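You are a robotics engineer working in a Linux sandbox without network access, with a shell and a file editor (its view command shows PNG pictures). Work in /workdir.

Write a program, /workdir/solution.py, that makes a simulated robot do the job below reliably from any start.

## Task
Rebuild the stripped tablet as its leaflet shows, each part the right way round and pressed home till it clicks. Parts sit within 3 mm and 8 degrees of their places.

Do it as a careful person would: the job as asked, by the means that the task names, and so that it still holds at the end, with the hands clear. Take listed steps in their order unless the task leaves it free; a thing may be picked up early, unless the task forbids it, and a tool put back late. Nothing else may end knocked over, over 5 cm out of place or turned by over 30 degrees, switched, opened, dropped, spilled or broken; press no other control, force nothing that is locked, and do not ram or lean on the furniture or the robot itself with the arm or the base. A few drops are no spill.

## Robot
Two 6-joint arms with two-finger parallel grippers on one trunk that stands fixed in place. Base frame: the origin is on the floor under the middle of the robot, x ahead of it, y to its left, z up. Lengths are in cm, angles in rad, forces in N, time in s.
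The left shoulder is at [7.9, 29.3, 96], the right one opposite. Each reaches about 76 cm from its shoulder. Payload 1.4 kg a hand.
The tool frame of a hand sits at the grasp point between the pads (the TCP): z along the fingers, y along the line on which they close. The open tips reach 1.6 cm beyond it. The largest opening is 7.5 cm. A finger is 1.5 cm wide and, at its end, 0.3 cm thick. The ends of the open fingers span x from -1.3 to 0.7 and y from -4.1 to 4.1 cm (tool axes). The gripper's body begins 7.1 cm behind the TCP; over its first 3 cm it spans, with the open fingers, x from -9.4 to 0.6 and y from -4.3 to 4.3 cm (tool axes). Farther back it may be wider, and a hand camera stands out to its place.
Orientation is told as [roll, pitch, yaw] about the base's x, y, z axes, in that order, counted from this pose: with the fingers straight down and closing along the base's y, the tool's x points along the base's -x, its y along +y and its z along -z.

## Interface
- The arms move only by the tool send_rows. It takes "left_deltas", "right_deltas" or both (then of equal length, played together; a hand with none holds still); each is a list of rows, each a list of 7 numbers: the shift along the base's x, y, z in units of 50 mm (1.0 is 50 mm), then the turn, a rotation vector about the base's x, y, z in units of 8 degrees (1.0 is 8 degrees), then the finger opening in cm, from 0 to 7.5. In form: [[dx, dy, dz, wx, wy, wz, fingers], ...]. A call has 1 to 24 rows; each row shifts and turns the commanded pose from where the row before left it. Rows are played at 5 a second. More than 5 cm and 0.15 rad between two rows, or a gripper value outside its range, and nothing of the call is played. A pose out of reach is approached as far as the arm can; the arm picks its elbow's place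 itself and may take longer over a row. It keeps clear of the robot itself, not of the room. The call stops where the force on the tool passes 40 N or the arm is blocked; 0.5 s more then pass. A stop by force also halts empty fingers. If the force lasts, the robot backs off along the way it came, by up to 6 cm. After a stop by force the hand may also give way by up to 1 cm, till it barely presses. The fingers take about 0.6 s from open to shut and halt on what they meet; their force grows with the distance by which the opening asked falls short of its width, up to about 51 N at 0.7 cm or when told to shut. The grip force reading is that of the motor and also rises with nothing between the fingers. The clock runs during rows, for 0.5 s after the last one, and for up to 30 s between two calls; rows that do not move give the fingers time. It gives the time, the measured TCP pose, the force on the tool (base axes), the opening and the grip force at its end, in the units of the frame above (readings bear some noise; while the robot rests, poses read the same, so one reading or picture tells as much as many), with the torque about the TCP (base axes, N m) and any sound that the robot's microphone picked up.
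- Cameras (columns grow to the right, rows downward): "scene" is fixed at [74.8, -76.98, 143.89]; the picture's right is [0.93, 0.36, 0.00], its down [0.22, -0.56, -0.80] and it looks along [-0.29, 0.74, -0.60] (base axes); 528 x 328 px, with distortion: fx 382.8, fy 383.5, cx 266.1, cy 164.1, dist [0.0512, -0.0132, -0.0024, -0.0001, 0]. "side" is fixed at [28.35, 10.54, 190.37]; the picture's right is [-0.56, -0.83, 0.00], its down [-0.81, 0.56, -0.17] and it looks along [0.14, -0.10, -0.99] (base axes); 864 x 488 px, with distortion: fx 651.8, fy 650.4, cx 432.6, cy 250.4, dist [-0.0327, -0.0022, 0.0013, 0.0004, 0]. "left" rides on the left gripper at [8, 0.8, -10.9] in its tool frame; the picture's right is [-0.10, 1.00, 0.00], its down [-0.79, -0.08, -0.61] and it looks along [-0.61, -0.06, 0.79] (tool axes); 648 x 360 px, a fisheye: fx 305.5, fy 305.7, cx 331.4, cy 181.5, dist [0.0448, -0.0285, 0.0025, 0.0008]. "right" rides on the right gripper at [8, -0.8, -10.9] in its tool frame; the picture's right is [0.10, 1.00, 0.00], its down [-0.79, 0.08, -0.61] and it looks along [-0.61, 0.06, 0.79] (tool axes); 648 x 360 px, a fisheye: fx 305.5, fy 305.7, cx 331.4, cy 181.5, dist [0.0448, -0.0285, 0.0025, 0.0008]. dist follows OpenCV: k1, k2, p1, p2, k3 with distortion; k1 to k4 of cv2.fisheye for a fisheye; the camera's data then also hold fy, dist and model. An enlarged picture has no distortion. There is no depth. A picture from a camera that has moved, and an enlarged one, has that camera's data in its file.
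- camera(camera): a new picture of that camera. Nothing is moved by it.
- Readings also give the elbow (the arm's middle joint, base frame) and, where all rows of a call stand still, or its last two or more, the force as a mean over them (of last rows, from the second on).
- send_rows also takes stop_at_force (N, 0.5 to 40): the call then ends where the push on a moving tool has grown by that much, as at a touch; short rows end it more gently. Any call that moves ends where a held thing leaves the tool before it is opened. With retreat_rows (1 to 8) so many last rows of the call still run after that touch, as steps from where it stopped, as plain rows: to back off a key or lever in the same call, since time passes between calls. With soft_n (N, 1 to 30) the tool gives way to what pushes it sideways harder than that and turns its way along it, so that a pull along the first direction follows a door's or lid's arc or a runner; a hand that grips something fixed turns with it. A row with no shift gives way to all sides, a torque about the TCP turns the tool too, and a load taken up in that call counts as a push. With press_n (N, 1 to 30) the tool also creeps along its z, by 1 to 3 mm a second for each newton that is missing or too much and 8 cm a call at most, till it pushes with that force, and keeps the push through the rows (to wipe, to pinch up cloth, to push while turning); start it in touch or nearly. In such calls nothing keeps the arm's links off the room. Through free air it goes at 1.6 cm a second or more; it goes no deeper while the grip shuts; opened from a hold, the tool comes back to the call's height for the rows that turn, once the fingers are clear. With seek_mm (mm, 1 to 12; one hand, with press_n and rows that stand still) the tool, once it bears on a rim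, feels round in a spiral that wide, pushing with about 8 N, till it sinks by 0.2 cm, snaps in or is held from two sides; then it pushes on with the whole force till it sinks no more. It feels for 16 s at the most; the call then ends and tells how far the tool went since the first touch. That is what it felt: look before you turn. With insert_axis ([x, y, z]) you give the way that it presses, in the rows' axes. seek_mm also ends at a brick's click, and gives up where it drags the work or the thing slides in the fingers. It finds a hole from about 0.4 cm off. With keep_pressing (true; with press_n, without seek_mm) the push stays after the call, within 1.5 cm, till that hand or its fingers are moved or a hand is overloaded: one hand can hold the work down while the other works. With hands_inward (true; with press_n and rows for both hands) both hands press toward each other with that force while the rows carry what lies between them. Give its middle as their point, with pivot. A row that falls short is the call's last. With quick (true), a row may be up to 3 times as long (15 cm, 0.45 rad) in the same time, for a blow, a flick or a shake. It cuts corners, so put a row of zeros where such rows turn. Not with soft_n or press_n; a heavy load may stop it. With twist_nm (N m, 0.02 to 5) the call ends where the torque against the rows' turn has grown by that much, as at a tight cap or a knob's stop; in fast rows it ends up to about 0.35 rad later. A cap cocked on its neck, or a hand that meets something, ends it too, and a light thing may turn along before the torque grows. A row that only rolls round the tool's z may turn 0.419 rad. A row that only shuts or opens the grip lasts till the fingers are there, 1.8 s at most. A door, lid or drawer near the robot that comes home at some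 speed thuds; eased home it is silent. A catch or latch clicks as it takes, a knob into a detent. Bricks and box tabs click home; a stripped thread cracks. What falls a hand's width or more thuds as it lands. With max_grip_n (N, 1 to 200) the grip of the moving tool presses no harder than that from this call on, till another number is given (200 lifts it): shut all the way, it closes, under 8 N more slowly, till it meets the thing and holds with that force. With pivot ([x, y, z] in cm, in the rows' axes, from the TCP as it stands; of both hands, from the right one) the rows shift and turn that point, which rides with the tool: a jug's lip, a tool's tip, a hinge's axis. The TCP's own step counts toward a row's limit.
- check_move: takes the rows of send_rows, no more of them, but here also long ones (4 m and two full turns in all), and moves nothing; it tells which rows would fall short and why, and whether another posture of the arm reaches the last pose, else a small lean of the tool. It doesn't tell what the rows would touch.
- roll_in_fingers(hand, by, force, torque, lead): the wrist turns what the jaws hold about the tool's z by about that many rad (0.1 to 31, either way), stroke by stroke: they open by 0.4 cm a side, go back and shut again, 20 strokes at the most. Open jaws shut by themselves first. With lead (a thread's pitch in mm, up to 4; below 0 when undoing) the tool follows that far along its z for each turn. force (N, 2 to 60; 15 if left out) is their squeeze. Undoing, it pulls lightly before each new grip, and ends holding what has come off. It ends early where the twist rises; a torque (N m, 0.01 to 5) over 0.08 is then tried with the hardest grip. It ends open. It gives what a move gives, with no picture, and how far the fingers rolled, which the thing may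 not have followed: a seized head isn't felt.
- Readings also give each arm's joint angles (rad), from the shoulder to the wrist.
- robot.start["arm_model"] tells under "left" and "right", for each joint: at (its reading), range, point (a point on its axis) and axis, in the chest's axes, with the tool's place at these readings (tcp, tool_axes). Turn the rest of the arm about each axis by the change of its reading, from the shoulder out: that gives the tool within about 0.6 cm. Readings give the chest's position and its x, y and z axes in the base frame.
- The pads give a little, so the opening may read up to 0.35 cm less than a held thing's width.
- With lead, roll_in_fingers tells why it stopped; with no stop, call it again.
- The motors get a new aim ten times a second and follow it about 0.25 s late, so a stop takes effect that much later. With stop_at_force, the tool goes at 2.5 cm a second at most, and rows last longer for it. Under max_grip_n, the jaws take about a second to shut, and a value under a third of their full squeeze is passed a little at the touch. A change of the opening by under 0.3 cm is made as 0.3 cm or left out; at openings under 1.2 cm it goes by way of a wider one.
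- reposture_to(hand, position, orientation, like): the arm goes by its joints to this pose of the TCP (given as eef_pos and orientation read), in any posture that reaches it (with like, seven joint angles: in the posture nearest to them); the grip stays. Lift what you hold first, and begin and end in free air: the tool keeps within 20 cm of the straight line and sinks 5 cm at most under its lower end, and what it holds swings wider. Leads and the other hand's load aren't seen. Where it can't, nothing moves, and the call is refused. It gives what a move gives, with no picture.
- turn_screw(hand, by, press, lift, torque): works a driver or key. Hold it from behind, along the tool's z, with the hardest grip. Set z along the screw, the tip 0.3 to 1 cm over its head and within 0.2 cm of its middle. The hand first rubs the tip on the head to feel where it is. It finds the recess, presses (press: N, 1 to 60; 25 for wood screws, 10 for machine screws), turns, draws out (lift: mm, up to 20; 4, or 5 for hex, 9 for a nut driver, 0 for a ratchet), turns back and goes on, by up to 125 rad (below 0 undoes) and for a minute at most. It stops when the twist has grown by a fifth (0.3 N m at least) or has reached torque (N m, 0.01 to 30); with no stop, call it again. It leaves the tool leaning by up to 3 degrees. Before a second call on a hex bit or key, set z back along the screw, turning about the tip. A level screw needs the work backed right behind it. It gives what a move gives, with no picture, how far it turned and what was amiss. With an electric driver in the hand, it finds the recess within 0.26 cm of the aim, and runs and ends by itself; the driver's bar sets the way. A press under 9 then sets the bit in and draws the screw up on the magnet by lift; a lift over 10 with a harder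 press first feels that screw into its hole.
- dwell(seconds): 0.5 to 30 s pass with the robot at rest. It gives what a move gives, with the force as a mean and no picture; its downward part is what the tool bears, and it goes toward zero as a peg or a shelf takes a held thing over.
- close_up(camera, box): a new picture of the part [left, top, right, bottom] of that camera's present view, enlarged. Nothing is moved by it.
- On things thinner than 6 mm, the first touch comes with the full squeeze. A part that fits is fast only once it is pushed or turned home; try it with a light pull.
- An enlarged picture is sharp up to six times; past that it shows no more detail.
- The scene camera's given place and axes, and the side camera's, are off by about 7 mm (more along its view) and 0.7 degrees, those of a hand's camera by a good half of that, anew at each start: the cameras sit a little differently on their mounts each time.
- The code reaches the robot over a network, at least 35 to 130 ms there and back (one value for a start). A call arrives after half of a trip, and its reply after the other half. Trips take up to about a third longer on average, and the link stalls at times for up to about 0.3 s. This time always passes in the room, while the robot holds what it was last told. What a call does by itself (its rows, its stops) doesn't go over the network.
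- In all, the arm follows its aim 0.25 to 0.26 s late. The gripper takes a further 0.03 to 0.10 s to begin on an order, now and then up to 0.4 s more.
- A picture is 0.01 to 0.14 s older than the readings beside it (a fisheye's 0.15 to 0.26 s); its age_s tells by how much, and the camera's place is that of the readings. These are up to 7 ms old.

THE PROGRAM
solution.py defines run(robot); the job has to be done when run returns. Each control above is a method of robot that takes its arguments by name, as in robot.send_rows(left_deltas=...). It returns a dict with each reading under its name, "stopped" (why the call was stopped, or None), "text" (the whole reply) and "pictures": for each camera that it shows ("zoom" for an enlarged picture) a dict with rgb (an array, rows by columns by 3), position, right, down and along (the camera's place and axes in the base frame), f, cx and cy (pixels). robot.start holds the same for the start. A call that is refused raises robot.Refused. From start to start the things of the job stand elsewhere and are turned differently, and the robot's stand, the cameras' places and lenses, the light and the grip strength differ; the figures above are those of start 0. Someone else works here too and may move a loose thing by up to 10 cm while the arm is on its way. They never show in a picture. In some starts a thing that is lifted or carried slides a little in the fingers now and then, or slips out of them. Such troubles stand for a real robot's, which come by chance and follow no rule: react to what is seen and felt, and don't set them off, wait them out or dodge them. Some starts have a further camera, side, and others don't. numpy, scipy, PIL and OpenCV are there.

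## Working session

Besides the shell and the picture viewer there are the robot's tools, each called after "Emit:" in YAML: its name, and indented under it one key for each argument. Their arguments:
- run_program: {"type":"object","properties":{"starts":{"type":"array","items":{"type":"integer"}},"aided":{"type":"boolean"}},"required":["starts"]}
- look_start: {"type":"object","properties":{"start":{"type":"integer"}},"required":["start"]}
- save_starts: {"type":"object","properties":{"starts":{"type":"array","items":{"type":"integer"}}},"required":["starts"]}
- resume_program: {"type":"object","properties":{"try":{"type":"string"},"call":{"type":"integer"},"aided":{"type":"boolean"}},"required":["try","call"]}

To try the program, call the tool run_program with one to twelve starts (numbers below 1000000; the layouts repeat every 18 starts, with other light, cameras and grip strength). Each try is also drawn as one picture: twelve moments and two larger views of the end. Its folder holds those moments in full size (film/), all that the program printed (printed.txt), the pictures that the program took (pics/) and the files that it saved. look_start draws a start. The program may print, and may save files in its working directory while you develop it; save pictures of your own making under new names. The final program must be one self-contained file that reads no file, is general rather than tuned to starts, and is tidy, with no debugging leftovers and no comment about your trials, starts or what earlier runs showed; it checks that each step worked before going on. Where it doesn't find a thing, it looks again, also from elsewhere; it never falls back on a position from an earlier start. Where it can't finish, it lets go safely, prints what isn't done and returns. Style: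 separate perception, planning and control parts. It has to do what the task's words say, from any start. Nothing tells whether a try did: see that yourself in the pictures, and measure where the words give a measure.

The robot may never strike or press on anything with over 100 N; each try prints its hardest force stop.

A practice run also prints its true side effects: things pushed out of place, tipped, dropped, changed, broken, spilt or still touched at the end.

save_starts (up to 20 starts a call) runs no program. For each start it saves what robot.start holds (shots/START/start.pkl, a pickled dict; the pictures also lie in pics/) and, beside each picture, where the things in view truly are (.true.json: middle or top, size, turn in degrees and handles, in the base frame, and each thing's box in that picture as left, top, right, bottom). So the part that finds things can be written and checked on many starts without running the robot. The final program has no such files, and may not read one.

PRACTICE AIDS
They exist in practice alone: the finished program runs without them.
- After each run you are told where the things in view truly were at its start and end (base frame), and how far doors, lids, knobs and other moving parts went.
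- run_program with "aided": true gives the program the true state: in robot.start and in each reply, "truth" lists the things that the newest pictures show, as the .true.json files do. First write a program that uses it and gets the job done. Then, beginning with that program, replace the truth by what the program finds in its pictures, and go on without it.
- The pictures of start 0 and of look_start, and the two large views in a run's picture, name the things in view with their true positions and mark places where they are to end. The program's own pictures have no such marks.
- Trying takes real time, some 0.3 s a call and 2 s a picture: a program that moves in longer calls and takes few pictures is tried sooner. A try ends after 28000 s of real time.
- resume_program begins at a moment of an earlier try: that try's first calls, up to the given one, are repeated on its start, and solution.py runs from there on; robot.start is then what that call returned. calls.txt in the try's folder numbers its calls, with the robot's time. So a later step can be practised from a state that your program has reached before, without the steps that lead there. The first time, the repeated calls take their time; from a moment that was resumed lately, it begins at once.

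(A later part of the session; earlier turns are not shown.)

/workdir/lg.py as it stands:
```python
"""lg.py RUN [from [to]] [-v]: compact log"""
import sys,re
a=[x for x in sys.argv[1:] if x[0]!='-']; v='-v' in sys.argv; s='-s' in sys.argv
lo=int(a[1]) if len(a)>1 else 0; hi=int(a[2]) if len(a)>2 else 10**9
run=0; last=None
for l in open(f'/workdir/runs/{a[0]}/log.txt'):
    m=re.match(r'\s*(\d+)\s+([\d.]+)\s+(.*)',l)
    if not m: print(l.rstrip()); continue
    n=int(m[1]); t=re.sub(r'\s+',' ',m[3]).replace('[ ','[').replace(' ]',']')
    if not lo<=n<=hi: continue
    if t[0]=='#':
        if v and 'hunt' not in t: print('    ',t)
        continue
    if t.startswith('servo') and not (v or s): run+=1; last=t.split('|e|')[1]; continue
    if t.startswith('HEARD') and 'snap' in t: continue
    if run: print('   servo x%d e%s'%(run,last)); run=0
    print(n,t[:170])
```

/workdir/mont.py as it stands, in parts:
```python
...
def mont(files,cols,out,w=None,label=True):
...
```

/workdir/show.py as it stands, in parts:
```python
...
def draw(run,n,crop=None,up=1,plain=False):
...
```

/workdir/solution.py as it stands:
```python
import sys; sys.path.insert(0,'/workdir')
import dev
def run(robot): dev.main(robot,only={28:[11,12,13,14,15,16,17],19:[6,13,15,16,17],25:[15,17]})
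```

```bash
cd /workdir; for r in 020_start10 020_start3 020_start25; do echo == $r; python lg.py $r | sed -n '/fit cover/,$p' | cut -c1-190 | head -32; done
```

```text
== 020_start10
1026 CHECKPOINT 1026 == fit cover pics 381 real 1370s cpu 129s
1026 route left cost 0.0 + 0.1 pitch 10 at [-0. -0.4 1.95] w 2.3 open 2.8 4.33 final tilt 0.00
   servo x5 e 0.2
1044 closed w 2.35 tips at [-0.021 -0.529 1.492]
1050 SETBACK left hand out of reach, approached as far as the arm can: row 13 (row 13: the arm would meet the other arm; short by 2.9 cm and 0.0 rad)
1050 route left cost 0.0 + 0.1 pitch 9 at [-0.02 -0.531 1.495] w 2.5 open 3.0 None final tilt 0.00
1054 SETBACK left hand out of reach, approached as far as the arm can: row 1 (row 1: the arm would meet the other arm; short by 2.8 cm and 0.035 rad)
1054 route left cost 0.0 + 0.1 pitch 10 at [0.026 -0.501 1.544] w 2.5 open 3.0 None final tilt 0.00
1058 SETBACK left hand out of reach, approached as far as the arm can: row 1 (row 1: the arm would meet the other arm; short by 1.7 cm and 0.017 rad)
1058 route left cost 0.0 + 0.1 pitch 10 at [0.022 -0.502 1.548] w 2.5 open 3.0 None final tilt 0.00
1062 SETBACK left hand out of reach, approached as far as the arm can: row 2 (row 2: the arm would meet the other arm; short by 1.5 cm and 0.017 rad)
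1062 route left cost 0.0 + 0.1 pitch 10 at [0.023 -0.502 1.55] w 2.5 open 3.0 None final tilt 0.00
1070 SETBACK left hand out of reach, approached as far as the arm can: row 2 (row 2: the arm would meet the other arm; short by 0.4 cm and 0.0 rad)
1070 route left cost 0.0 + 0.1 pitch 10 at [0.023 -0.506 1.555] w 2.5 open 3.0 None final tilt 0.00
1078 SETBACK left hand out of reach, approached as far as the arm can: row 1 (row 1: the arm would meet the other arm; short by 1.0 cm and 0.017 rad)
1078 route left cost 0.0 + 0.1 pitch 10 at [0.028 -0.504 1.545] w 2.5 open 3.0 None final tilt 0.00
1086 SETBACK left hand out of reach, approached as far as the arm can: row 1 (row 1: the arm would meet the other arm; short by 1.5 cm and 0.017 rad)
1086 route left cost 0.0 + 0.1 pitch 10 at [0.027 -0.505 1.546] w 2.5 open 3.0 None final tilt 0.00
1094 SETBACK left hand out of reach, approached as far as the arm can: row 1 (row 1: the arm would meet the other arm; short by 1.5 cm and 0.017 rad)
1094 route left cost 0.0 + 0.1 pitch 10 at [0.028 -0.505 1.548] w 2.5 open 3.0 None final tilt 0.00
1102 SETBACK left hand out of reach, approached as far as the arm can: row 1 (row 1: the arm would meet the other arm; short by 1.6 cm and 0.017 rad)
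1102 route left cost 0.0 + 0.1 pitch 10 at [0.027 -0.505 1.546] w 2.5 open 3.0 None final tilt 0.00
1110 SETBACK left hand out of reach, approached as far as the arm can: row 1 (row 1: the arm would meet the other arm; short by 1.6 cm and 0.017 rad)
== 020_start3
1163 CHECKPOINT 1163 == fit cover pics 449 real 1502s cpu 135s
1163 route left cost 0.4 + 0.1 pitch 20 at [-0. -0.25 1.95] w 2.3 open 2.8 4.33 final tilt 0.00
   servo x5 e 0.7
1183 closed w 2.35 tips at [-0.025 -0.49 1.94]
   servo x12 e 1.4
1216 landed [0.017 0.01 0.123 0.005 0.004 0.] gap 0.03
1220 lies [0.079 0.009 -0.202 -0.039 -0.009 0.002]
   servo x2 e 0.4
1230 pushed 12 lag 7.7 tip [0.118 -0.067 2.897]
1231 pushed 18 lag 10.9 tip [0.105 -0.077 2.869]
1232 pushed 24 lag 14.0 tip [0.086 -0.104 2.852]
1233 STOPPED send_rows stopped in row 5 (left hand): the arm was blocked (hand on something outside); the commanded pose is now the measured one
1235 SETBACK stopped in row 5 (left hand): the arm was blocked (hand on something outside); the commanded pose is now the measured one
1240 JUMP [-0.339 -0.034 0.618 -0.116 -0.101 -0.025] [0.112 0.112 0.114 0.006 0.006 0.005]
   servo x2 e 1.0
1245 pushed 12 lag 4.1 tip [-10.353 -6.29 0.353]
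1246 pushed 18 lag 5.8 tip [-10.36 -6.281 0.332]
1247 pushed 24 lag 7.5 tip [-10.35 -6.271 0.342]
1248 pushed 30 lag 9.2 tip [-10.342 -6.264 0.336]
1249 pushed 36 lag 10.9 tip [-10.372 -6.311 0.343]
1257 JUMP [0.642 -0.3 -1.971 -0.085 0.036 -0.015] [0.115 0.115 0.125 0.006 0.006 0.005]
   servo x1 e 2.2
1259 JUMP [2.07 -0.062 -4.241 -0.104 -0.009 -0.005] [0.089 0.092 0.137 0.006 0.006 0.005]
   servo x1 e 4.5
1261 JUMP [1.627 -0.342 -3.891 -0.085 -0.008 -0.02] [0.094 0.099 0.179 0.006 0.006 0.005]
   servo x1 e 6.2
1264 JUMP [-0.382 -0.389 -0.627 -0.026 -0.005 -0.007] [0.097 0.105 0.196 0.006 0.006 0.005]
   servo x4 e 4.4
1273 JUMP [1.119 -0.438 -3.141 -0.086 0.013 -0.017] [0.088 0.092 0.16 0.006 0.005 0.004]
   servo x8 e 3.6
1290 pushed 12 lag 4.9 tip [10.349 -6.339 1.454]
1291 pushed 18 lag 6.6 tip [10.336 -6.351 1.461]
== 020_start25
105 CHECKPOINT 105 == fit cover pics 49 real 231s cpu 49s
105 route left cost 1.1 + 0.2 pitch 20 at [0. 2.325 1.95] w 2.3 open 2.8 4.33 [-26.619 -9.485 0.85 0. 0. -1.199] tilt 0.00
   servo x5 e 0.7
120 closed w 2.35 tips at [0.011 2.54 1.922]
   servo x15 e 2.2
158 landed [-0.207 -0.171 0.497 0. 0.007 0.002] gap 0.41
160 landed [-0.092 -0.218 0.45 -0.001 -0.004 0.004] gap 0.39
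162 landed [0.025 -0.054 0.053 0.042 -0.016 0.012] gap -0.48
166 lies [-0.295 0.26 -0.135 -0.003 0.019 0.123]
166 route left cost 0.2 + 0.0 pitch 10 at [-0. -0.4 1.95] w 2.3 open 2.8 4.33 final tilt 0.00
   servo x3 e 0.3
181 closed w 2.35 tips at [0.004 -0.366 1.911]
187 SETBACK left hand out of reach, approached as far as the arm can: row 1 (row 1: the arm would meet the other arm; short by 0.9 cm and 0.035 rad)
187 route left cost 0.0 + 0.0 pitch 10 at [0.006 -0.367 1.909] w 2.5 open 3.0 None final tilt 0.00
191 SETBACK left hand out of reach, approached as far as the arm can: row 2 (row 2: the arm would meet the other arm; short by 1.1 cm and 0.017 rad)
191 route left cost 0.0 + 0.0 pitch 10 at [0.001 -0.363 1.911] w 2.5 open 3.0 None final tilt 0.00
195 SETBACK left hand out of reach, approached as far as the arm can: row 2 (row 2: the arm would meet the other arm; short by 1.0 cm and 0.017 rad)
195 route left cost 0.0 + 0.0 pitch 10 at [0.001 -0.364 1.912] w 2.5 open 3.0 None final tilt 0.00
199 SETBACK left hand out of reach, approached as far as the arm can: row 3 (row 3: the arm would meet the other arm; short by 1.4 cm and 0.035 rad)
199 route left cost 0.0 + 0.0 pitch 10 at [0.001 -0.363 1.913] w 2.5 open 3.0 None final tilt 0.00
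203 SETBACK left hand out of reach, approached as far as the arm can: row 3 (row 3: the arm would meet the other arm; short by 0.5 cm and 0.0 rad)
203 route left cost 0.0 + 0.0 pitch 10 at [0.001 -0.364 1.912] w 2.5 open 3.0 None final tilt 0.00
207 SETBACK left hand out of reach, approached as far as the arm can: row 4 (row 4: the arm would meet the other arm; short by 0.6 cm and 0.017 rad)
207 route left cost 0.0 + 0.0 pitch 10 at [0. -0.363 1.912] w 2.5 open 3.0 None final tilt 0.00
211 SETBACK left hand out of reach, approached as far as the arm can: row 3 (row 3: the arm would meet the other arm; short by 0.9 cm and 0.0 rad)
211 route left cost 0.0 + 0.0 pitch 10 at [0.001 -0.364 1.912] w 2.5 open 3.0 None final tilt 0.00
215 SETBACK left hand out of reach, approached as far as the arm can: row 3 (row 3: the arm would meet the other arm; short by 0.8 cm and 0.017 rad)
215 route left cost 0.0 + 0.0 pitch 10 at [-0. -0.364 1.912] w 2.5 open 3.0 None final tilt 0.00
219 SETBACK left hand out of reach, approached as far as the arm can: row 4 (row 4: the arm would meet the other arm; short by 2.0 cm and 0.0 rad)
```

View /workdir/runs/020_start10/film.png

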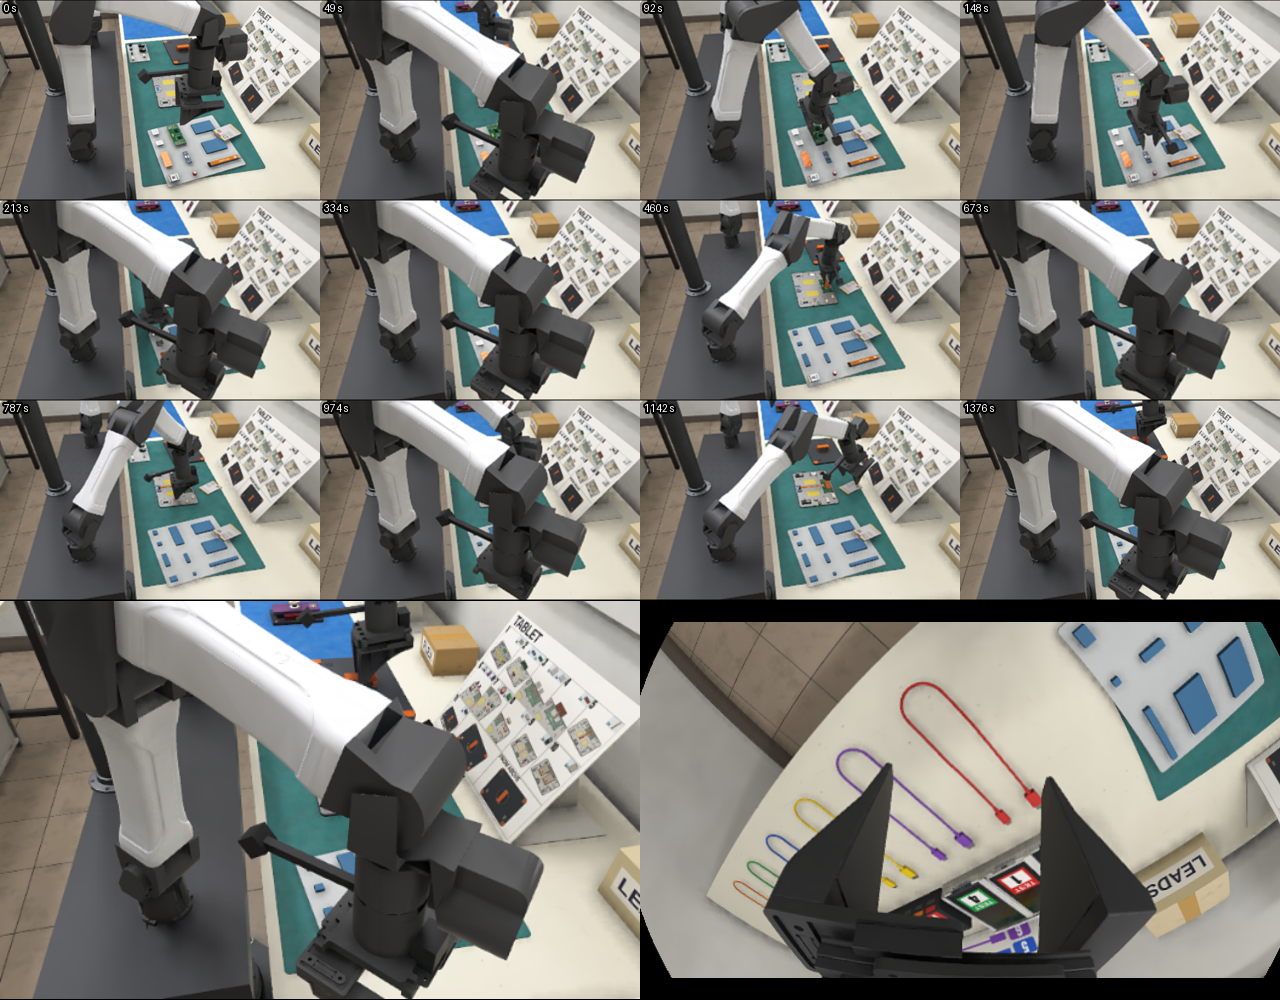

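```bash
cd /workdir; python lg.py 020_start3 1163 1262 -v | cut -c1-150 | head -90;  python lg.py 020_start3 1262 | grep -v JUMP | cut -c1-150 | head -60; grep HEARD runs/020_start3/log.txt | tail -3
```

```text
     #431 sight 0.81 2027
     #431 measure battery 0.93 568
1163 DONE battery [0.012 0.026 0. 0. 0. 0.002] 
1163 CHECKPOINT 1163 == fit cover pics 449 real 1502s cpu 135s
1163 route left cost 0.4 + 0.1 pitch 20 at [-0. -0.25 1.95] w 2.3 open 2.8 4.33 final tilt 0.00
     #432 sight 0.81 1314
     #433 measure cover 0.13 94
     #433 measure cover 0.91 628
     #434 measure cover 0.89 618
1171 servo [0.799 0.254 0.007 -0.013 0.006] z -0.51 |e| 4.2
     #435 measure cover 0.88 590
1174 servo [0.672 0.216 0.005 -0.008 0.005] z -0.47 |e| 3.5
     #436 measure cover 0.89 564
1176 servo [0.652 0.219 0.003 -0. 0.005] z -0.10 |e| 3.4
     #437 measure cover 0.87 537
1178 servo [0.159 0.092 -0.01 0.019 -0.002] z -0.03 |e| 1.0
     #438 measure cover 0.53 389
     #438 measure cover 0.87 584
1180 servo [0.214 0.047 -0.004 -0.014 0.001] z 0.07 |e| 0.7
     #439 measure cover 0.86 509
1183 closed w 2.35 tips at [-0.025 -0.49 1.94]
     #440 sight 0.00 0
     #440 measure cover 0.84 499
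     #441 measure cover 0.11 40
     #441 measure cover 0.71 284
     #442 measure cover 0.68 267
     #442 measure cover 0.60 237
1191 servo [0.354 -0.209 -0.007 0.002 -0.] z 0.06 |e| 8.3
     #443 measure cover 0.76 292
     #443 measure cover 0.77 293
1193 servo [0.05 0.341 0.012 0.006 0.002] z -0.48 |e| 7.1
     #444 measure cover 0.73 266
     #444 measure cover 0.72 263
1196 servo [0.014 0.369 0.017 0.014 0.002] z -0.07 |e| 7.7
     #445 measure cover 0.76 281
     #445 measure cover 0.76 281
1198 servo [0.28 0.032 0.008 0.003 0.] z -0.34 |e| 5.7
     #446 measure cover 0.73 271
     #446 measure cover 0.73 268
1200 servo [0.003 0.151 0.015 0.015 -0.] z 0.03 |e| 3.4
     #447 measure cover 0.73 270
     #447 measure cover 0.72 266
1202 servo [0.012 0.164 0.015 0.015 -0.] z 0.04 |e| 3.6
     #448 measure cover 0.72 273
     #448 measure cover 0.72 271
1204 servo [0.018 0.178 0.015 0.015 0.] z 0.05 |e| 3.9
     #449 measure cover 0.71 266
     #449 measure cover 0.71 267
1206 servo [0.026 0.195 0.016 0.014 0.] z 0.06 |e| 4.3
     #450 measure cover 0.72 268
     #450 measure cover 0.72 270
1208 servo [0.029 0.197 0.016 0.015 0.] z 0.04 |e| 4.3
     #451 measure cover 0.71 269
     #451 measure cover 0.72 274
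1210 servo [0.042 0.202 0.016 0.014 0.] z 0.03 |e| 4.4
     #452 measure cover 0.72 258
     #452 measure cover 0.71 258
1212 servo [0.099 0.131 0.012 0.012 0.004] z 0.02 |e| 3.7
     #453 measure cover 0.68 280
     #453 measure cover 0.67 275
1214 servo [0.013 -0.017 0.006 0.017 -0.001] z 0.02 |e| 1.4
     #454 measure cover 0.72 243
     #454 measure cover 0.73 266
1216 landed [0.017 0.01 0.123 0.005 0.004 0.] gap 0.03
     #455 measure cover 0.84 280
     #455 measure cover 0.84 279
1220 lies [0.079 0.009 -0.202 -0.039 -0.009 0.002]
     #456 sight 0.35 449
1225 servo [0.519 0.124 -0.002 -0.004 -0.] z 0.14 |e| 1.8
     #457 sight 0.35 441
1227 servo [0.046 0.105 0.011 0.013 0.002] z 0.33 |e| 0.4
1230 pushed 12 lag 7.7 tip [0.118 -0.067 2.897]
1231 pushed 18 lag 10.9 tip [0.105 -0.077 2.869]
1232 pushed 24 lag 14.0 tip [0.086 -0.104 2.852]
1233 STOPPED send_rows stopped in row 5 (left hand): the arm was blocked (hand on something outside); the commanded pose is now the measured one
1235 SETBACK stopped in row 5 (left hand): the arm was blocked (hand on something outside); the commanded pose is now the measured one
     #458 sight 0.59 577
     #459 sight 0.65 424
1240 JUMP [-0.339 -0.034 0.618 -0.116 -0.101 -0.025] [0.112 0.112 0.114 0.006 0.006 0.005]
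1240 servo [-0.088 -0.355 -0.004 0.041 -0.018] z -0.37 |e| 1.3
     #460 sight 0.66 444
1242 servo [0.207 -0.177 -0.002 0.042 -0.015] z -0.09 |e| 1.0
1245 pushed 12 lag 4.1 tip [-10.353 -6.29 0.353]
1246 pushed 18 lag 5.8 tip [-10.36 -6.281 0.332]
1247 pushed 24 lag 7.5 tip [-10.35 -6.271 0.342]
1248 pushed 30 lag 9.2 tip [-10.342 -6.264 0.336]
1249 pushed 36 lag 10.9 tip [-10.372 -6.311 0.343]
     #461 sight 0.59 395
     #462 sight 0.56 392
1257 JUMP [0.642 -0.3 -1.971 -0.085 0.036 -0.015] [0.115 0.115 0.125 0.006 0.006 0.005]
   servo x4 e 4.4
   servo x8 e 3.6
1290 pushed 12 lag 4.9 tip [10.349 -6.339 1.454]
1291 pushed 18 lag 6.6 tip [10.336 -6.351 1.461]
1292 pushed 24 lag 8.2 tip [10.346 -6.331 1.455]
1293 pushed 30 lag 9.9 tip [10.385 -6.33 1.464]
1294 STOPPED send_rows stopped in row 5 (right hand): the arm was blocked (hand on something outside); the commanded pose is now the measured one
1296 SETBACK stopped in row 5 (right hand): the arm was blocked (hand on something outside); the commanded pose is now the measured one
   servo x1 e 1.1
1304 pushed 12 lag 7.8 tip [9.926 5.868 1.394]
1305 pushed 18 lag 10.9 tip [9.926 5.861 1.405]
1306 pushed 24 lag 14.0 tip [9.925 5.88 1.398]
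1307 STOPPED send_rows stopped in row 5 (right hand): the arm was blocked (hand on something outside); the commanded pose is now the measured one
1309 SETBACK stopped in row 5 (right hand): the arm was blocked (hand on something outside); the commanded pose is now the measured one
   servo x4 e 1.2
1327 pushed 12 lag 6.5 tip [-9.537 5.074 0.802]
1328 pushed 18 lag 9.4 tip [-9.514 5.111 0.817]
1329 pushed 24 lag 12.3 tip [-9.511 5.123 0.814]
1330 STOPPED send_rows stopped in row 5 (left hand): the arm was blocked (hand on something outside); the commanded pose is now the measured one
1332 SETBACK stopped in row 5 (left hand): the arm was blocked (hand on something outside); the commanded pose is now the measured one
   servo x3 e 0.6
1343 pushed 12 lag 7.9 tip [-0.11 0.04 2.915]
1344 pushed 18 lag 11.2 tip [-0.114 0.03 2.931]
1345 pushed 24 lag 14.3 tip [-0.11 0.022 2.917]
1346 STOPPED send_rows stopped in row 5 (left hand): the arm was blocked (hand on something outside); the commanded pose is now the measured one
1348 SETBACK stopped in row 5 (left hand): the arm was blocked (hand on something outside); the commanded pose is now the measured one
1348 route right cost 0.5 + 0.1 pitch 20 at [-0. -0.25 1.95] w 2.3 open 2.8 4.33 final tilt 0.00
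   servo x9 e 0.8
1376 closed w 2.35 tips at [0.019 -0.025 1.847]
   servo x4 e 1.2
1392 landed [0.018 0.006 -0.015 -0.002 -0.005 0.002] gap -0.09
1396 lies [-0.295 0.336 -0.204 -0.002 -0.021 0.]
1396 route right cost 0.5 + 0.1 pitch 20 at [-0. -0.25 1.95] w 2.3 open 2.8 4.33 final tilt 0.00
   servo x3 e 0.5
1407 closed w 2.35 tips at [0.037 -0.17 1.784]
   servo x6 e 1.4
1428 landed [0.032 0.044 -0.225 -0.016 -0.009 0.003] gap -0.46
1432 lies [0.014 0.041 -0.497 0.018 -0.02 0.004]
   servo x5 e 1.4
1451 pushed 12 lag 7.8 tip [0.323 -0.008 3.185]
1452 pushed 18 lag 10.8 tip [0.311 0.008 3.174]
1453 pushed 24 lag 13.7 tip [0.315 0.011 3.159]
1454 STOPPED send_rows stopped in row 4 (right hand): the arm was blocked (hand on something outside); the commanded pose is now the measured one
1456 SETBACK stopped in row 4 (right hand): the arm was blocked (hand on something outside); the commanded pose is now the measured one
1026 1216.2    HEARD heard: snap
1109 1334.5    HEARD heard: snap
1159 1397.9    HEARD heard: snap
```

```bash
cd /workdir; python show.py 020_start3 fp 432 440 454 455 456 459; cp v/a.png v/b.png;  python show.py 020_start3 f 432 454 455
```

```text
(no output)
```

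View /workdir/v/b.png

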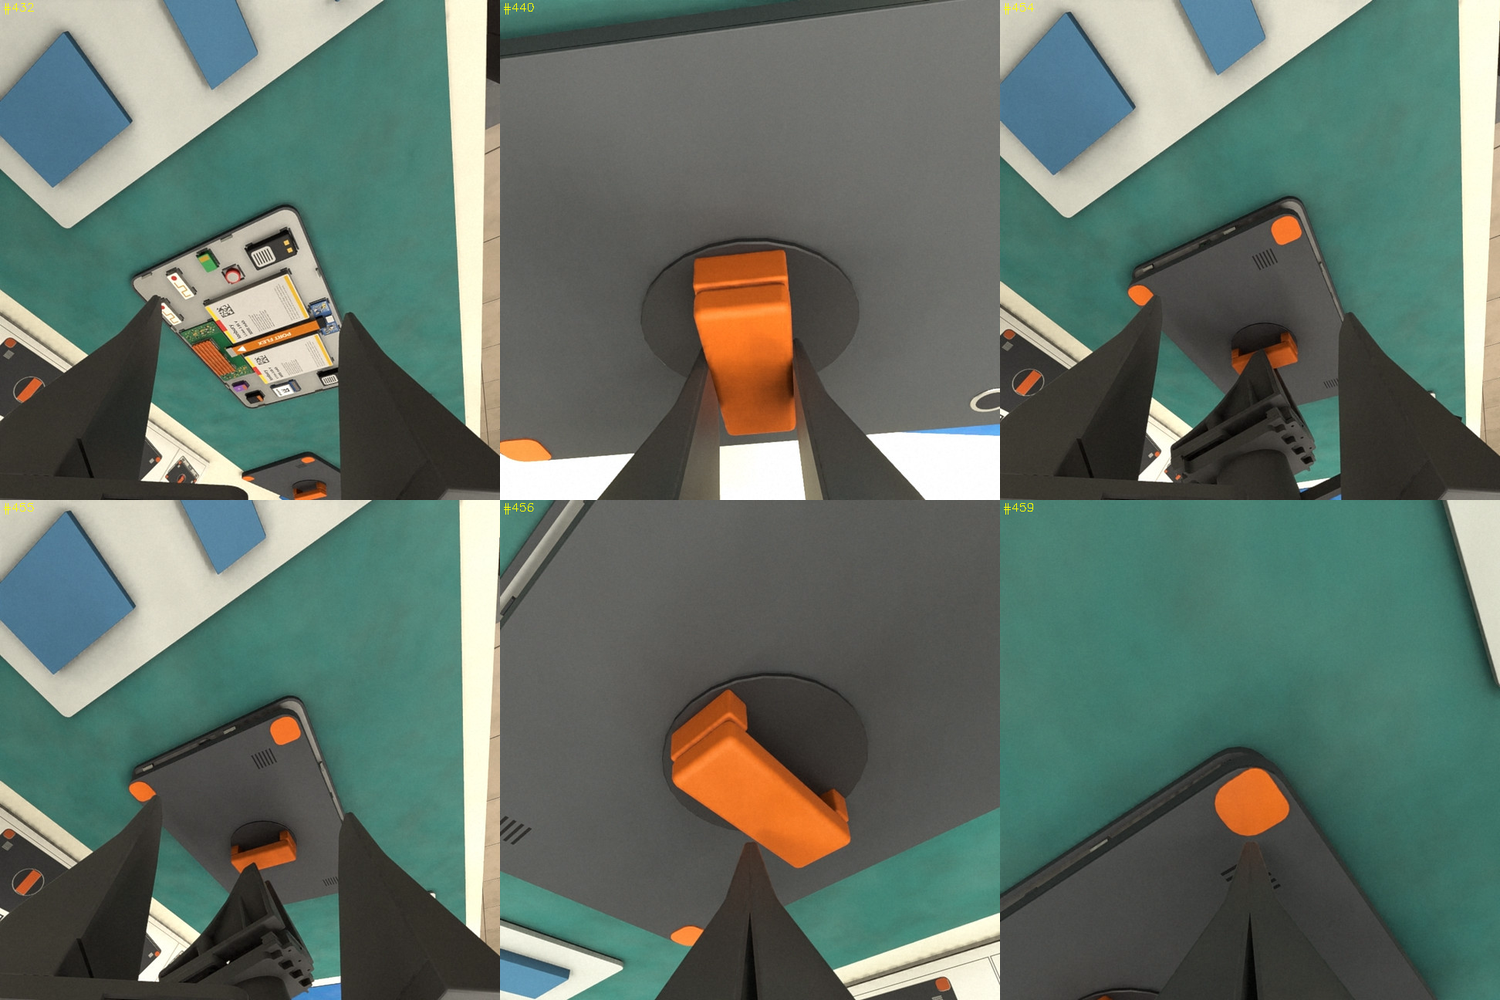

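View /workdir/v/a.png

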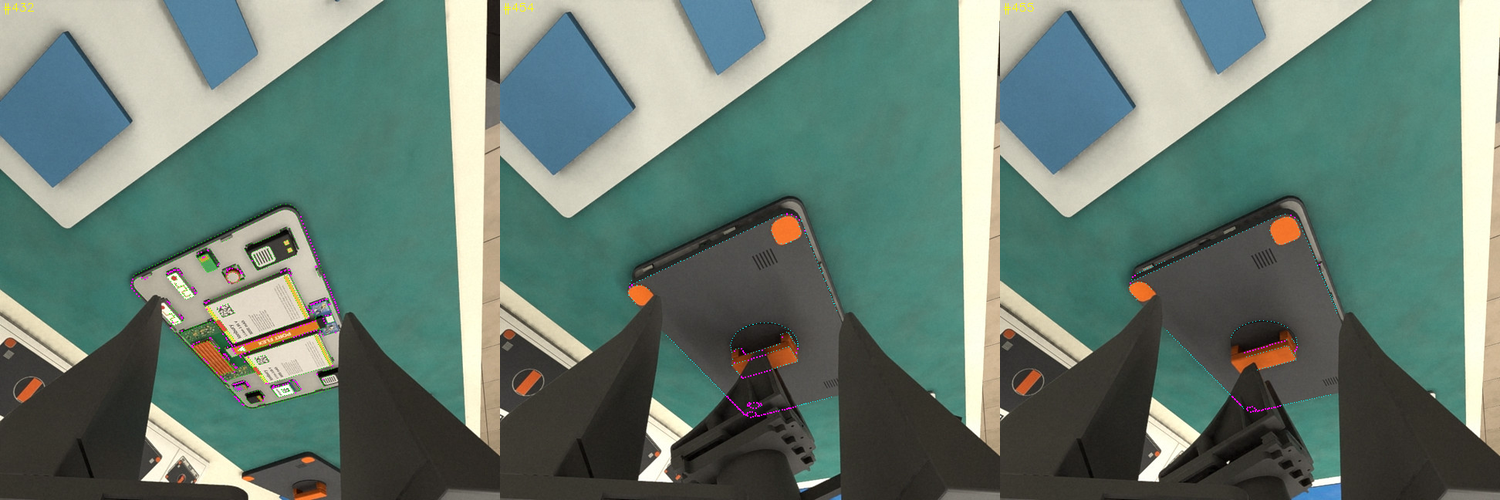

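```bash
cd /workdir; cat > t18.py <<'E'
from show import *
# t18 RUN n:x0,y0,x1,y1:up[:o] ...
run='runs/'+sys.argv[1]; ims=[]
for a in sys.argv[2:]:
    p=a.split(':'); ims.append(draw(run,int(p[0]),tuple(map(int,p[1].split(','))),int(p[2]),len(p)<4))
mont(ims,min(len(ims),2),'v/a.png',None)
E
python t18.py 020_start3 455:160,240,430,440:3 459:150,290,550,590:2 456:0,0,200,200:3 458:0,100,648,560:1; ls runs/020_start3/tr | tail -1
```

```text
0527.pkl
```

View /workdir/v/a.png

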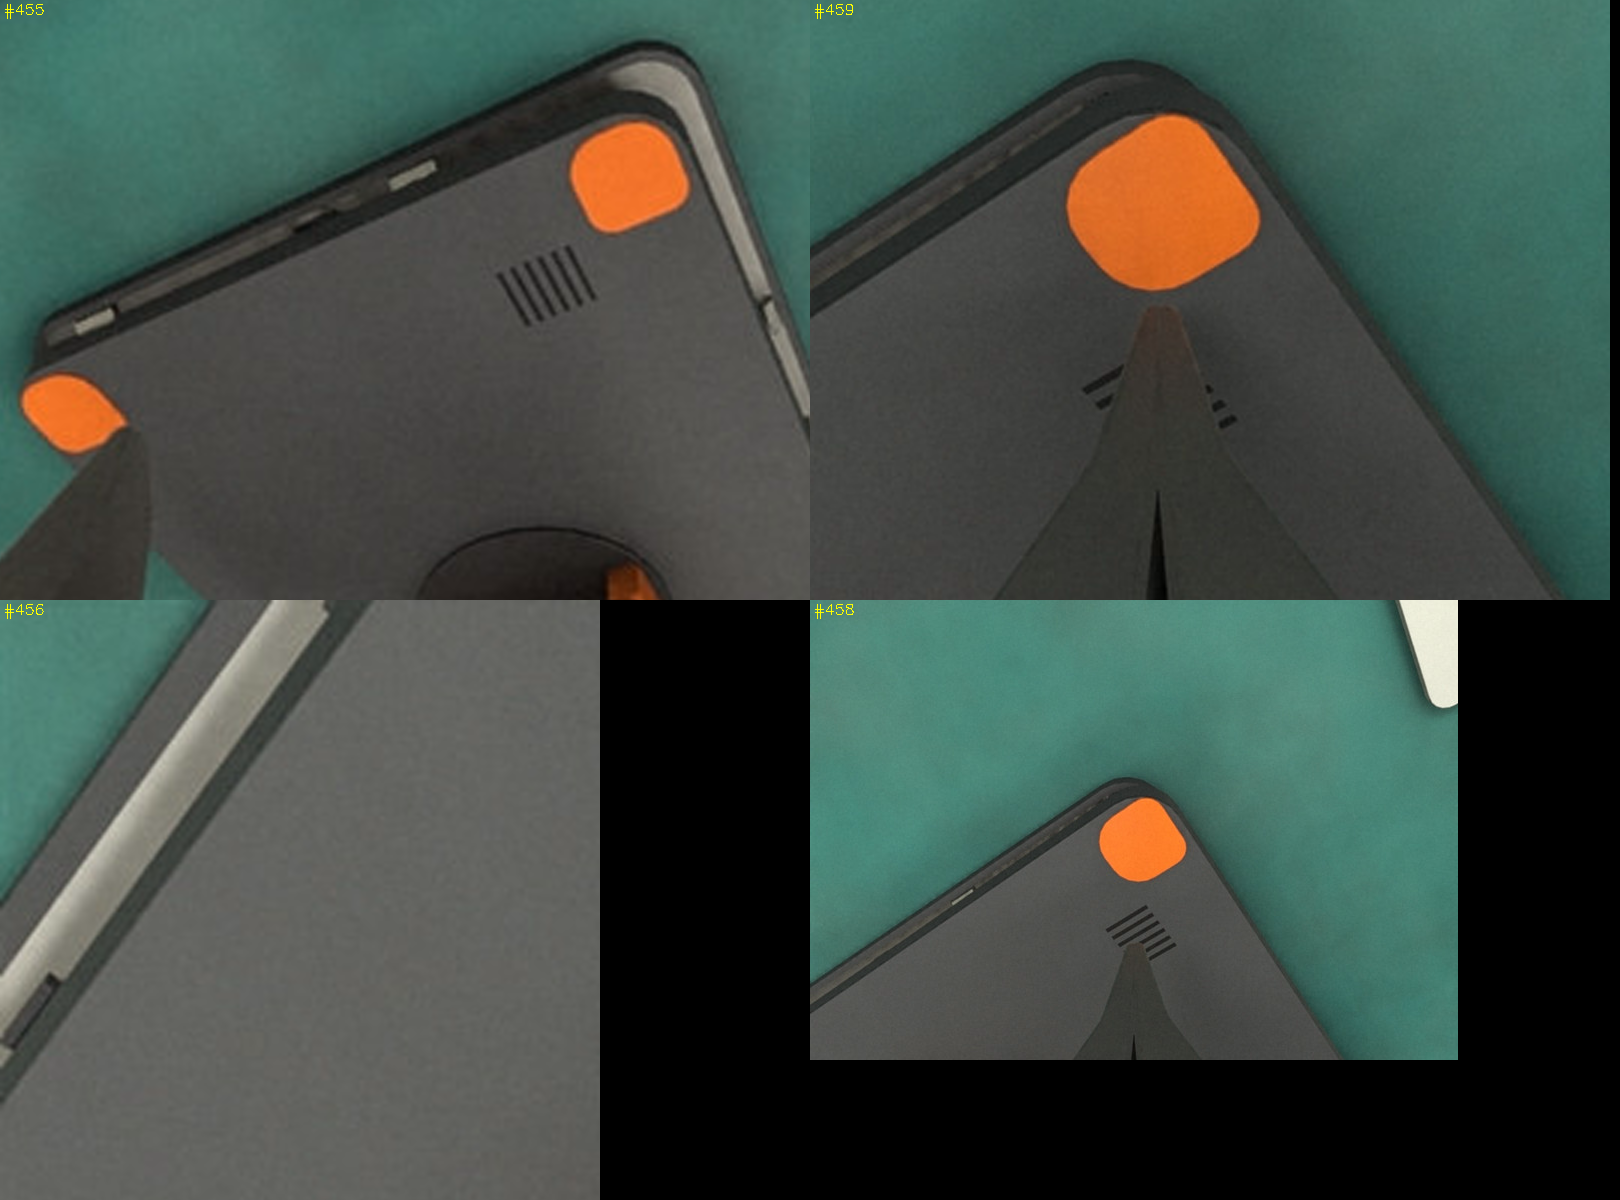

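```bash
cd /workdir; python show.py 020_start3 fp 433 441 442 470 500 520; ls v pics | head -80
```

```text
pics:

v:
a.png
b.png
o1.txt
o2.txt
side0.png
side1.png
side2.png
```

View /workdir/v/a.png

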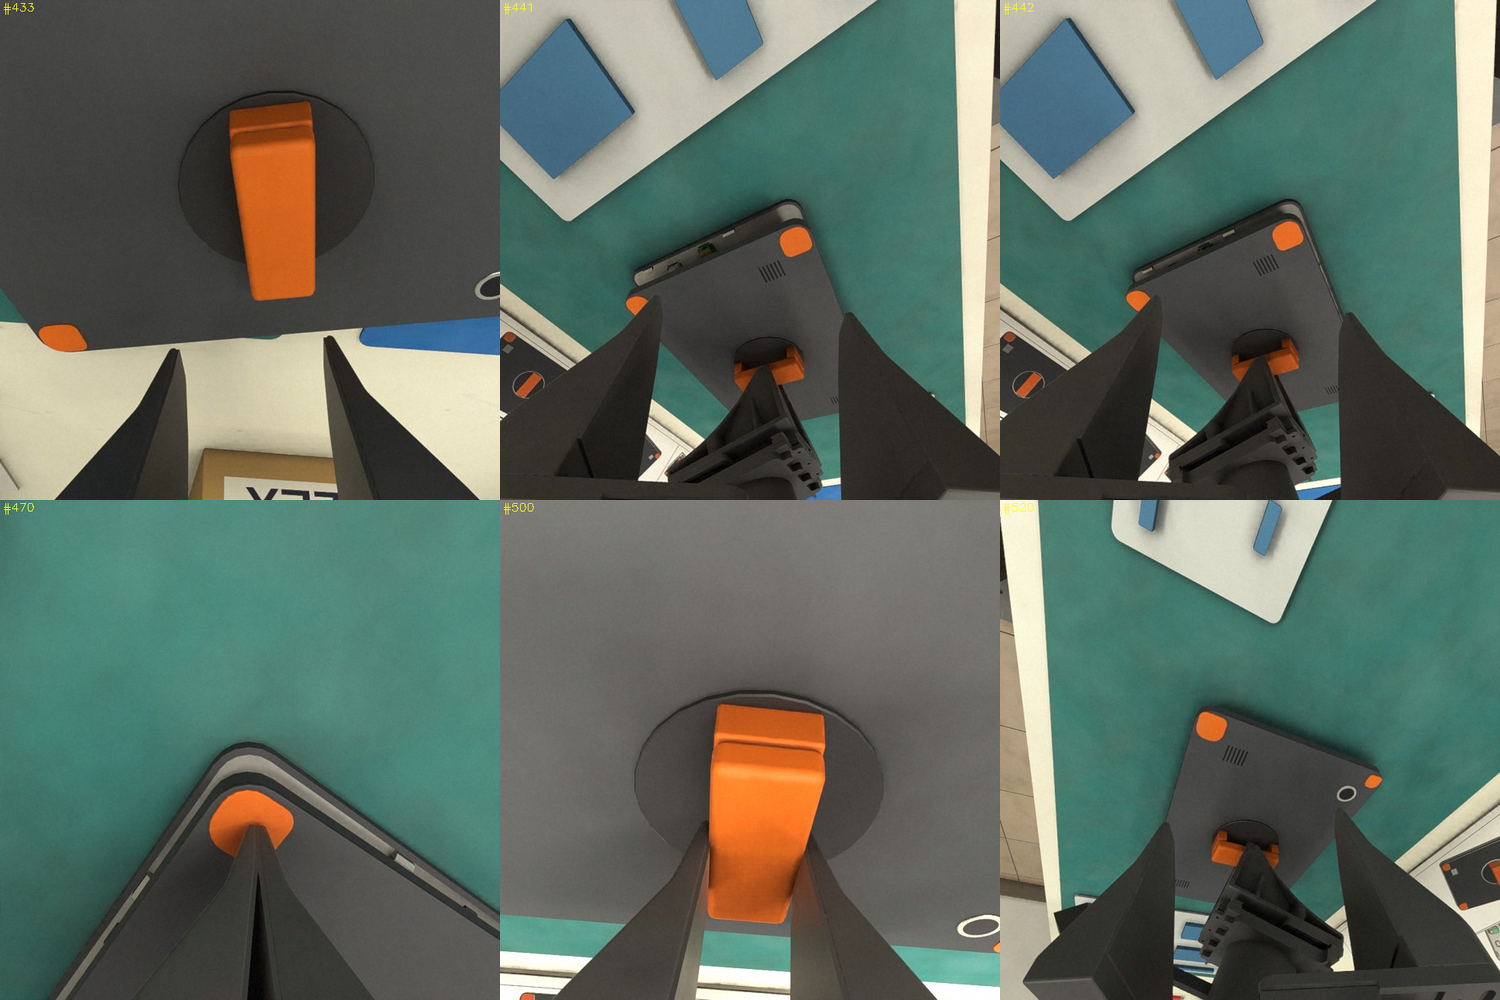

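```bash
cd /workdir; python t18.py 020_start3 440:0,0,260,110:3 441:160,245,420,400:3 520:230,250,510,400:3 470:200,290,470,460:3; python lg.py 020_start3 1348 1460 -v | grep -v servo | grep -n "#49[0-9]\|#5[0-2][0-9]\|land\|lies\|closed" | cut -c1-100 | tail -42 | head -42 | awk '{printf "%s; ",$0} END{print ""}'
```

```text
41:1392 landed [0.018 0.006 -0.015 -0.002 -0.005 0.002] gap -0.09; 42:     #507 measure cover 0.40 142; 43:     #507 measure cover 0.67 236; 44:1396 lies [-0.295 0.336 -0.204 -0.002 -0.021 0.]; 46:     #508 sight 0.07 27; 47:     #508 measure cover 0.94 389; 48:     #509 sight 0.07 44; 49:     #509 measure cover 0.92 247; 50:     #510 sight 0.04 90; 51:     #510 measure cover 0.87 316; 52:     #511 sight 0.01 29; 53:     #511 measure cover 0.82 263; 54:     #512 sight 0.07 33; 55:     #512 measure cover 0.84 324; 56:1407 closed w 2.35 tips at [0.037 -0.17 1.784]; 57:     #513 sight 0.00 0; 58:     #513 measure cover 0.81 365; 59:     #514 measure cover 0.64 236; 60:     #514 measure cover 0.65 237; 61:     #515 measure cover 0.67 265; 62:     #515 measure cover 0.66 262; 63:     #516 measure cover 0.66 249; 64:     #516 measure cover 0.66 250; 65:     #517 measure cover 0.62 258; 66:     #517 measure cover 0.63 260; 67:     #518 measure cover 0.66 253; 68:     #518 measure cover 0.66 252; 69:     #519 measure cover 0.65 250; 70:     #519 measure cover 0.65 249; 71:     #520 measure cover 0.64 253; 72:     #520 measure cover 0.64 254; 73:     #521 measure cover 0.68 210; 74:     #521 measure cover 0.68 210; 75:1428 landed [0.032 0.044 -0.225 -0.016 -0.009 0.003] gap -0.46; 76:     #522 measure cover 0.79 228; 77:     #522 measure cover 0.78 225; 78:1432 lies [0.014 0.041 -0.497 0.018 -0.02 0.004]; 79:     #523 sight 0.04 105; 80:     #524 sight 0.05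 109; 81:     #525 sight 0.04 118; 82:     #526 sight 0.03 17; 83:     #527 sight 0.06 157; 
```

View /workdir/v/a.png

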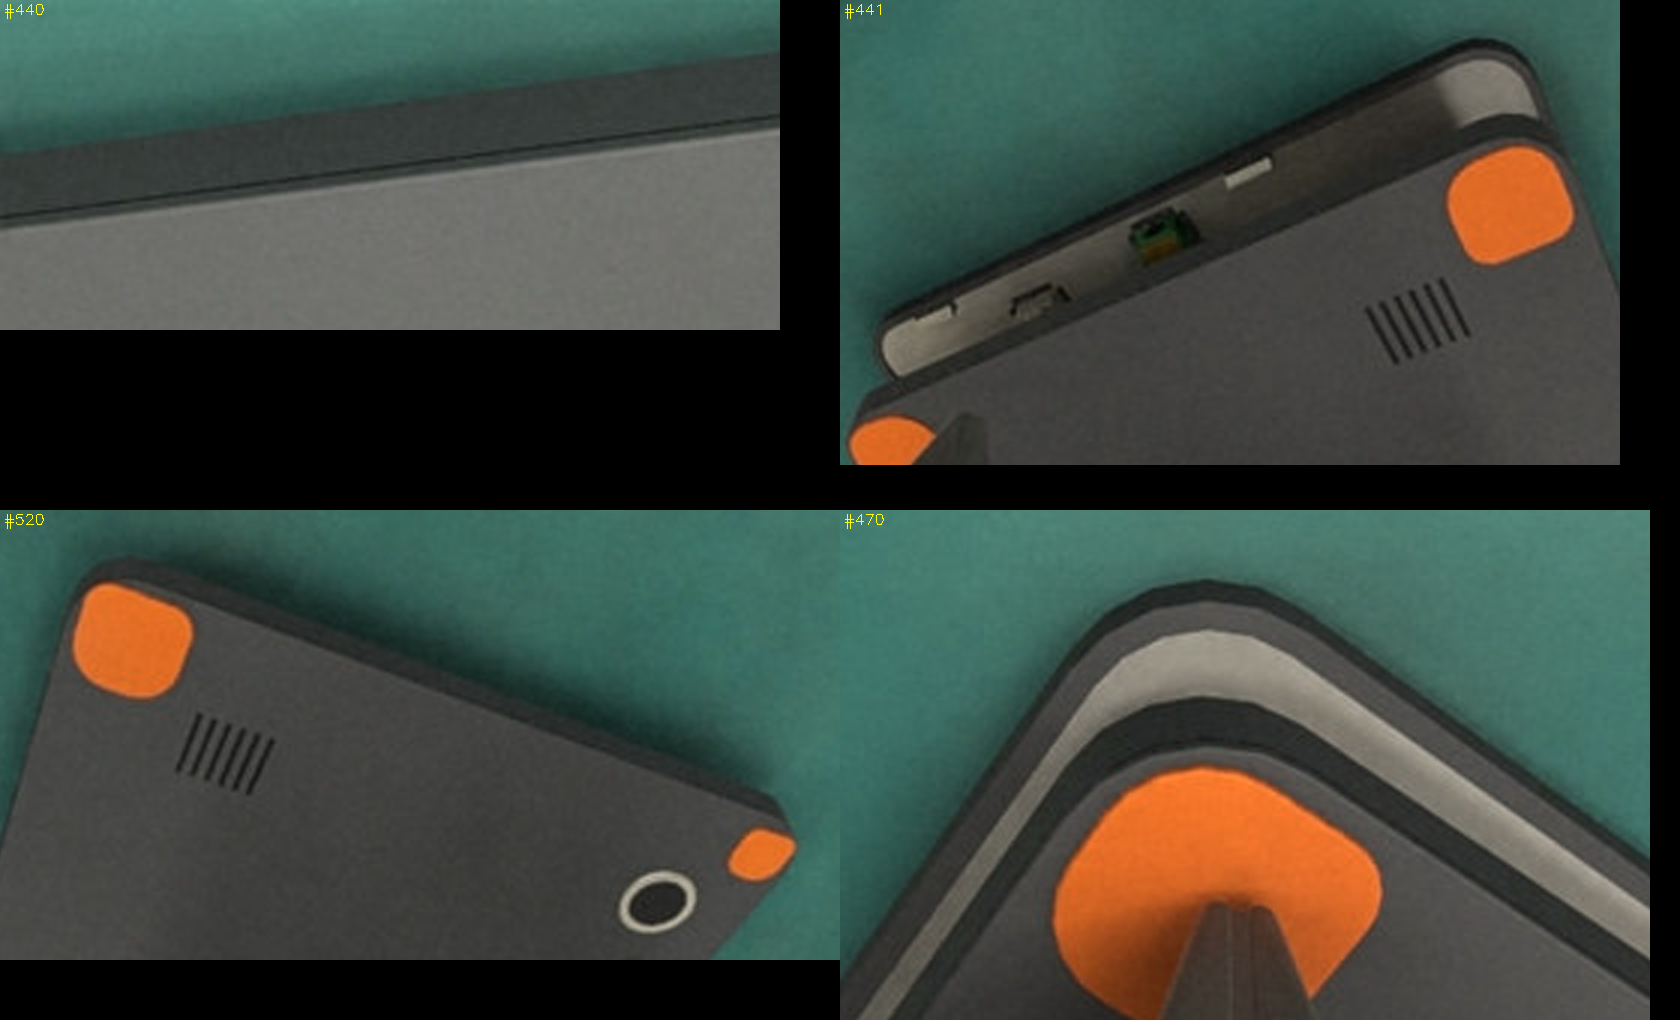

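```bash
cd /workdir; ls runs/002_start10 runs/002_start10/pics runs/004_start10/pics runs/005_start10/pics| head -70; cat runs/002_start10/solution.py | head -40
```

```text
runs/002_start10:
calls.txt
cover.png
film
film.png
leaf.png
leaf_a.png
leaf_b.png
leaf_c.png
leaf_d.png
pics
printed.txt
solution.py
tab.png
trayL.png
trayR.png

runs/002_start10/pics:
000_left.json
000_left.png
000_right.json
000_right.png
000_scene.json
000_scene.png
000_side.json
000_side.png
001_zoom.json
001_zoom.png
002_zoom.json
002_zoom.png
003_zoom.json
003_zoom.png
004_zoom.json
004_zoom.png
005_zoom.json
005_zoom.png
006_zoom.json
006_zoom.png
007_zoom.json
007_zoom.png
008_zoom.json
008_zoom.png
009_zoom.json
009_zoom.png

runs/004_start10/pics:
000_left.json
000_left.png
000_right.json
000_right.png
000_scene.json
000_scene.png
000_side.json
000_side.png
003_right.json
003_right.png
004_zoom.json
004_zoom.png
070_right.json
070_right.png
071_zoom.json
071_zoom.png
073_zoom.json
073_zoom.png

runs/005_start10/pics:
000_left.json
000_left.png
000_right.json
000_right.png
import numpy as np, pickle, json
from PIL import Image
def run(robot):
    s=robot.start
    print(json.dumps(s.get('truth'),default=str)[:6000])
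    def z(cam,box,name):
        r=robot.close_up(camera=cam,box=box)
        p=r['pictures']['zoom']
        Image.fromarray(p['rgb']).save(name+'.png')
        print(name,{k:(v if k!='rgb' else v.shape) for k,v in p.items()})
        print(r['text'][:600])
    z('side',[260,0,500,145],'leaf')
    z('side',[270,10,390,90],'leaf_a')
    z('side',[370,0,490,80],'leaf_b')
    z('side',[275,55,395,135],'leaf_c')
    z('side',[370,50,490,130],'leaf_d')
    z('side',[320,190,460,290],'tab')
    z('side',[460,140,620,290],'trayR')
    z('side',[180,270,310,360],'trayL')
    z('side',[170,155,320,260],'cover')
```

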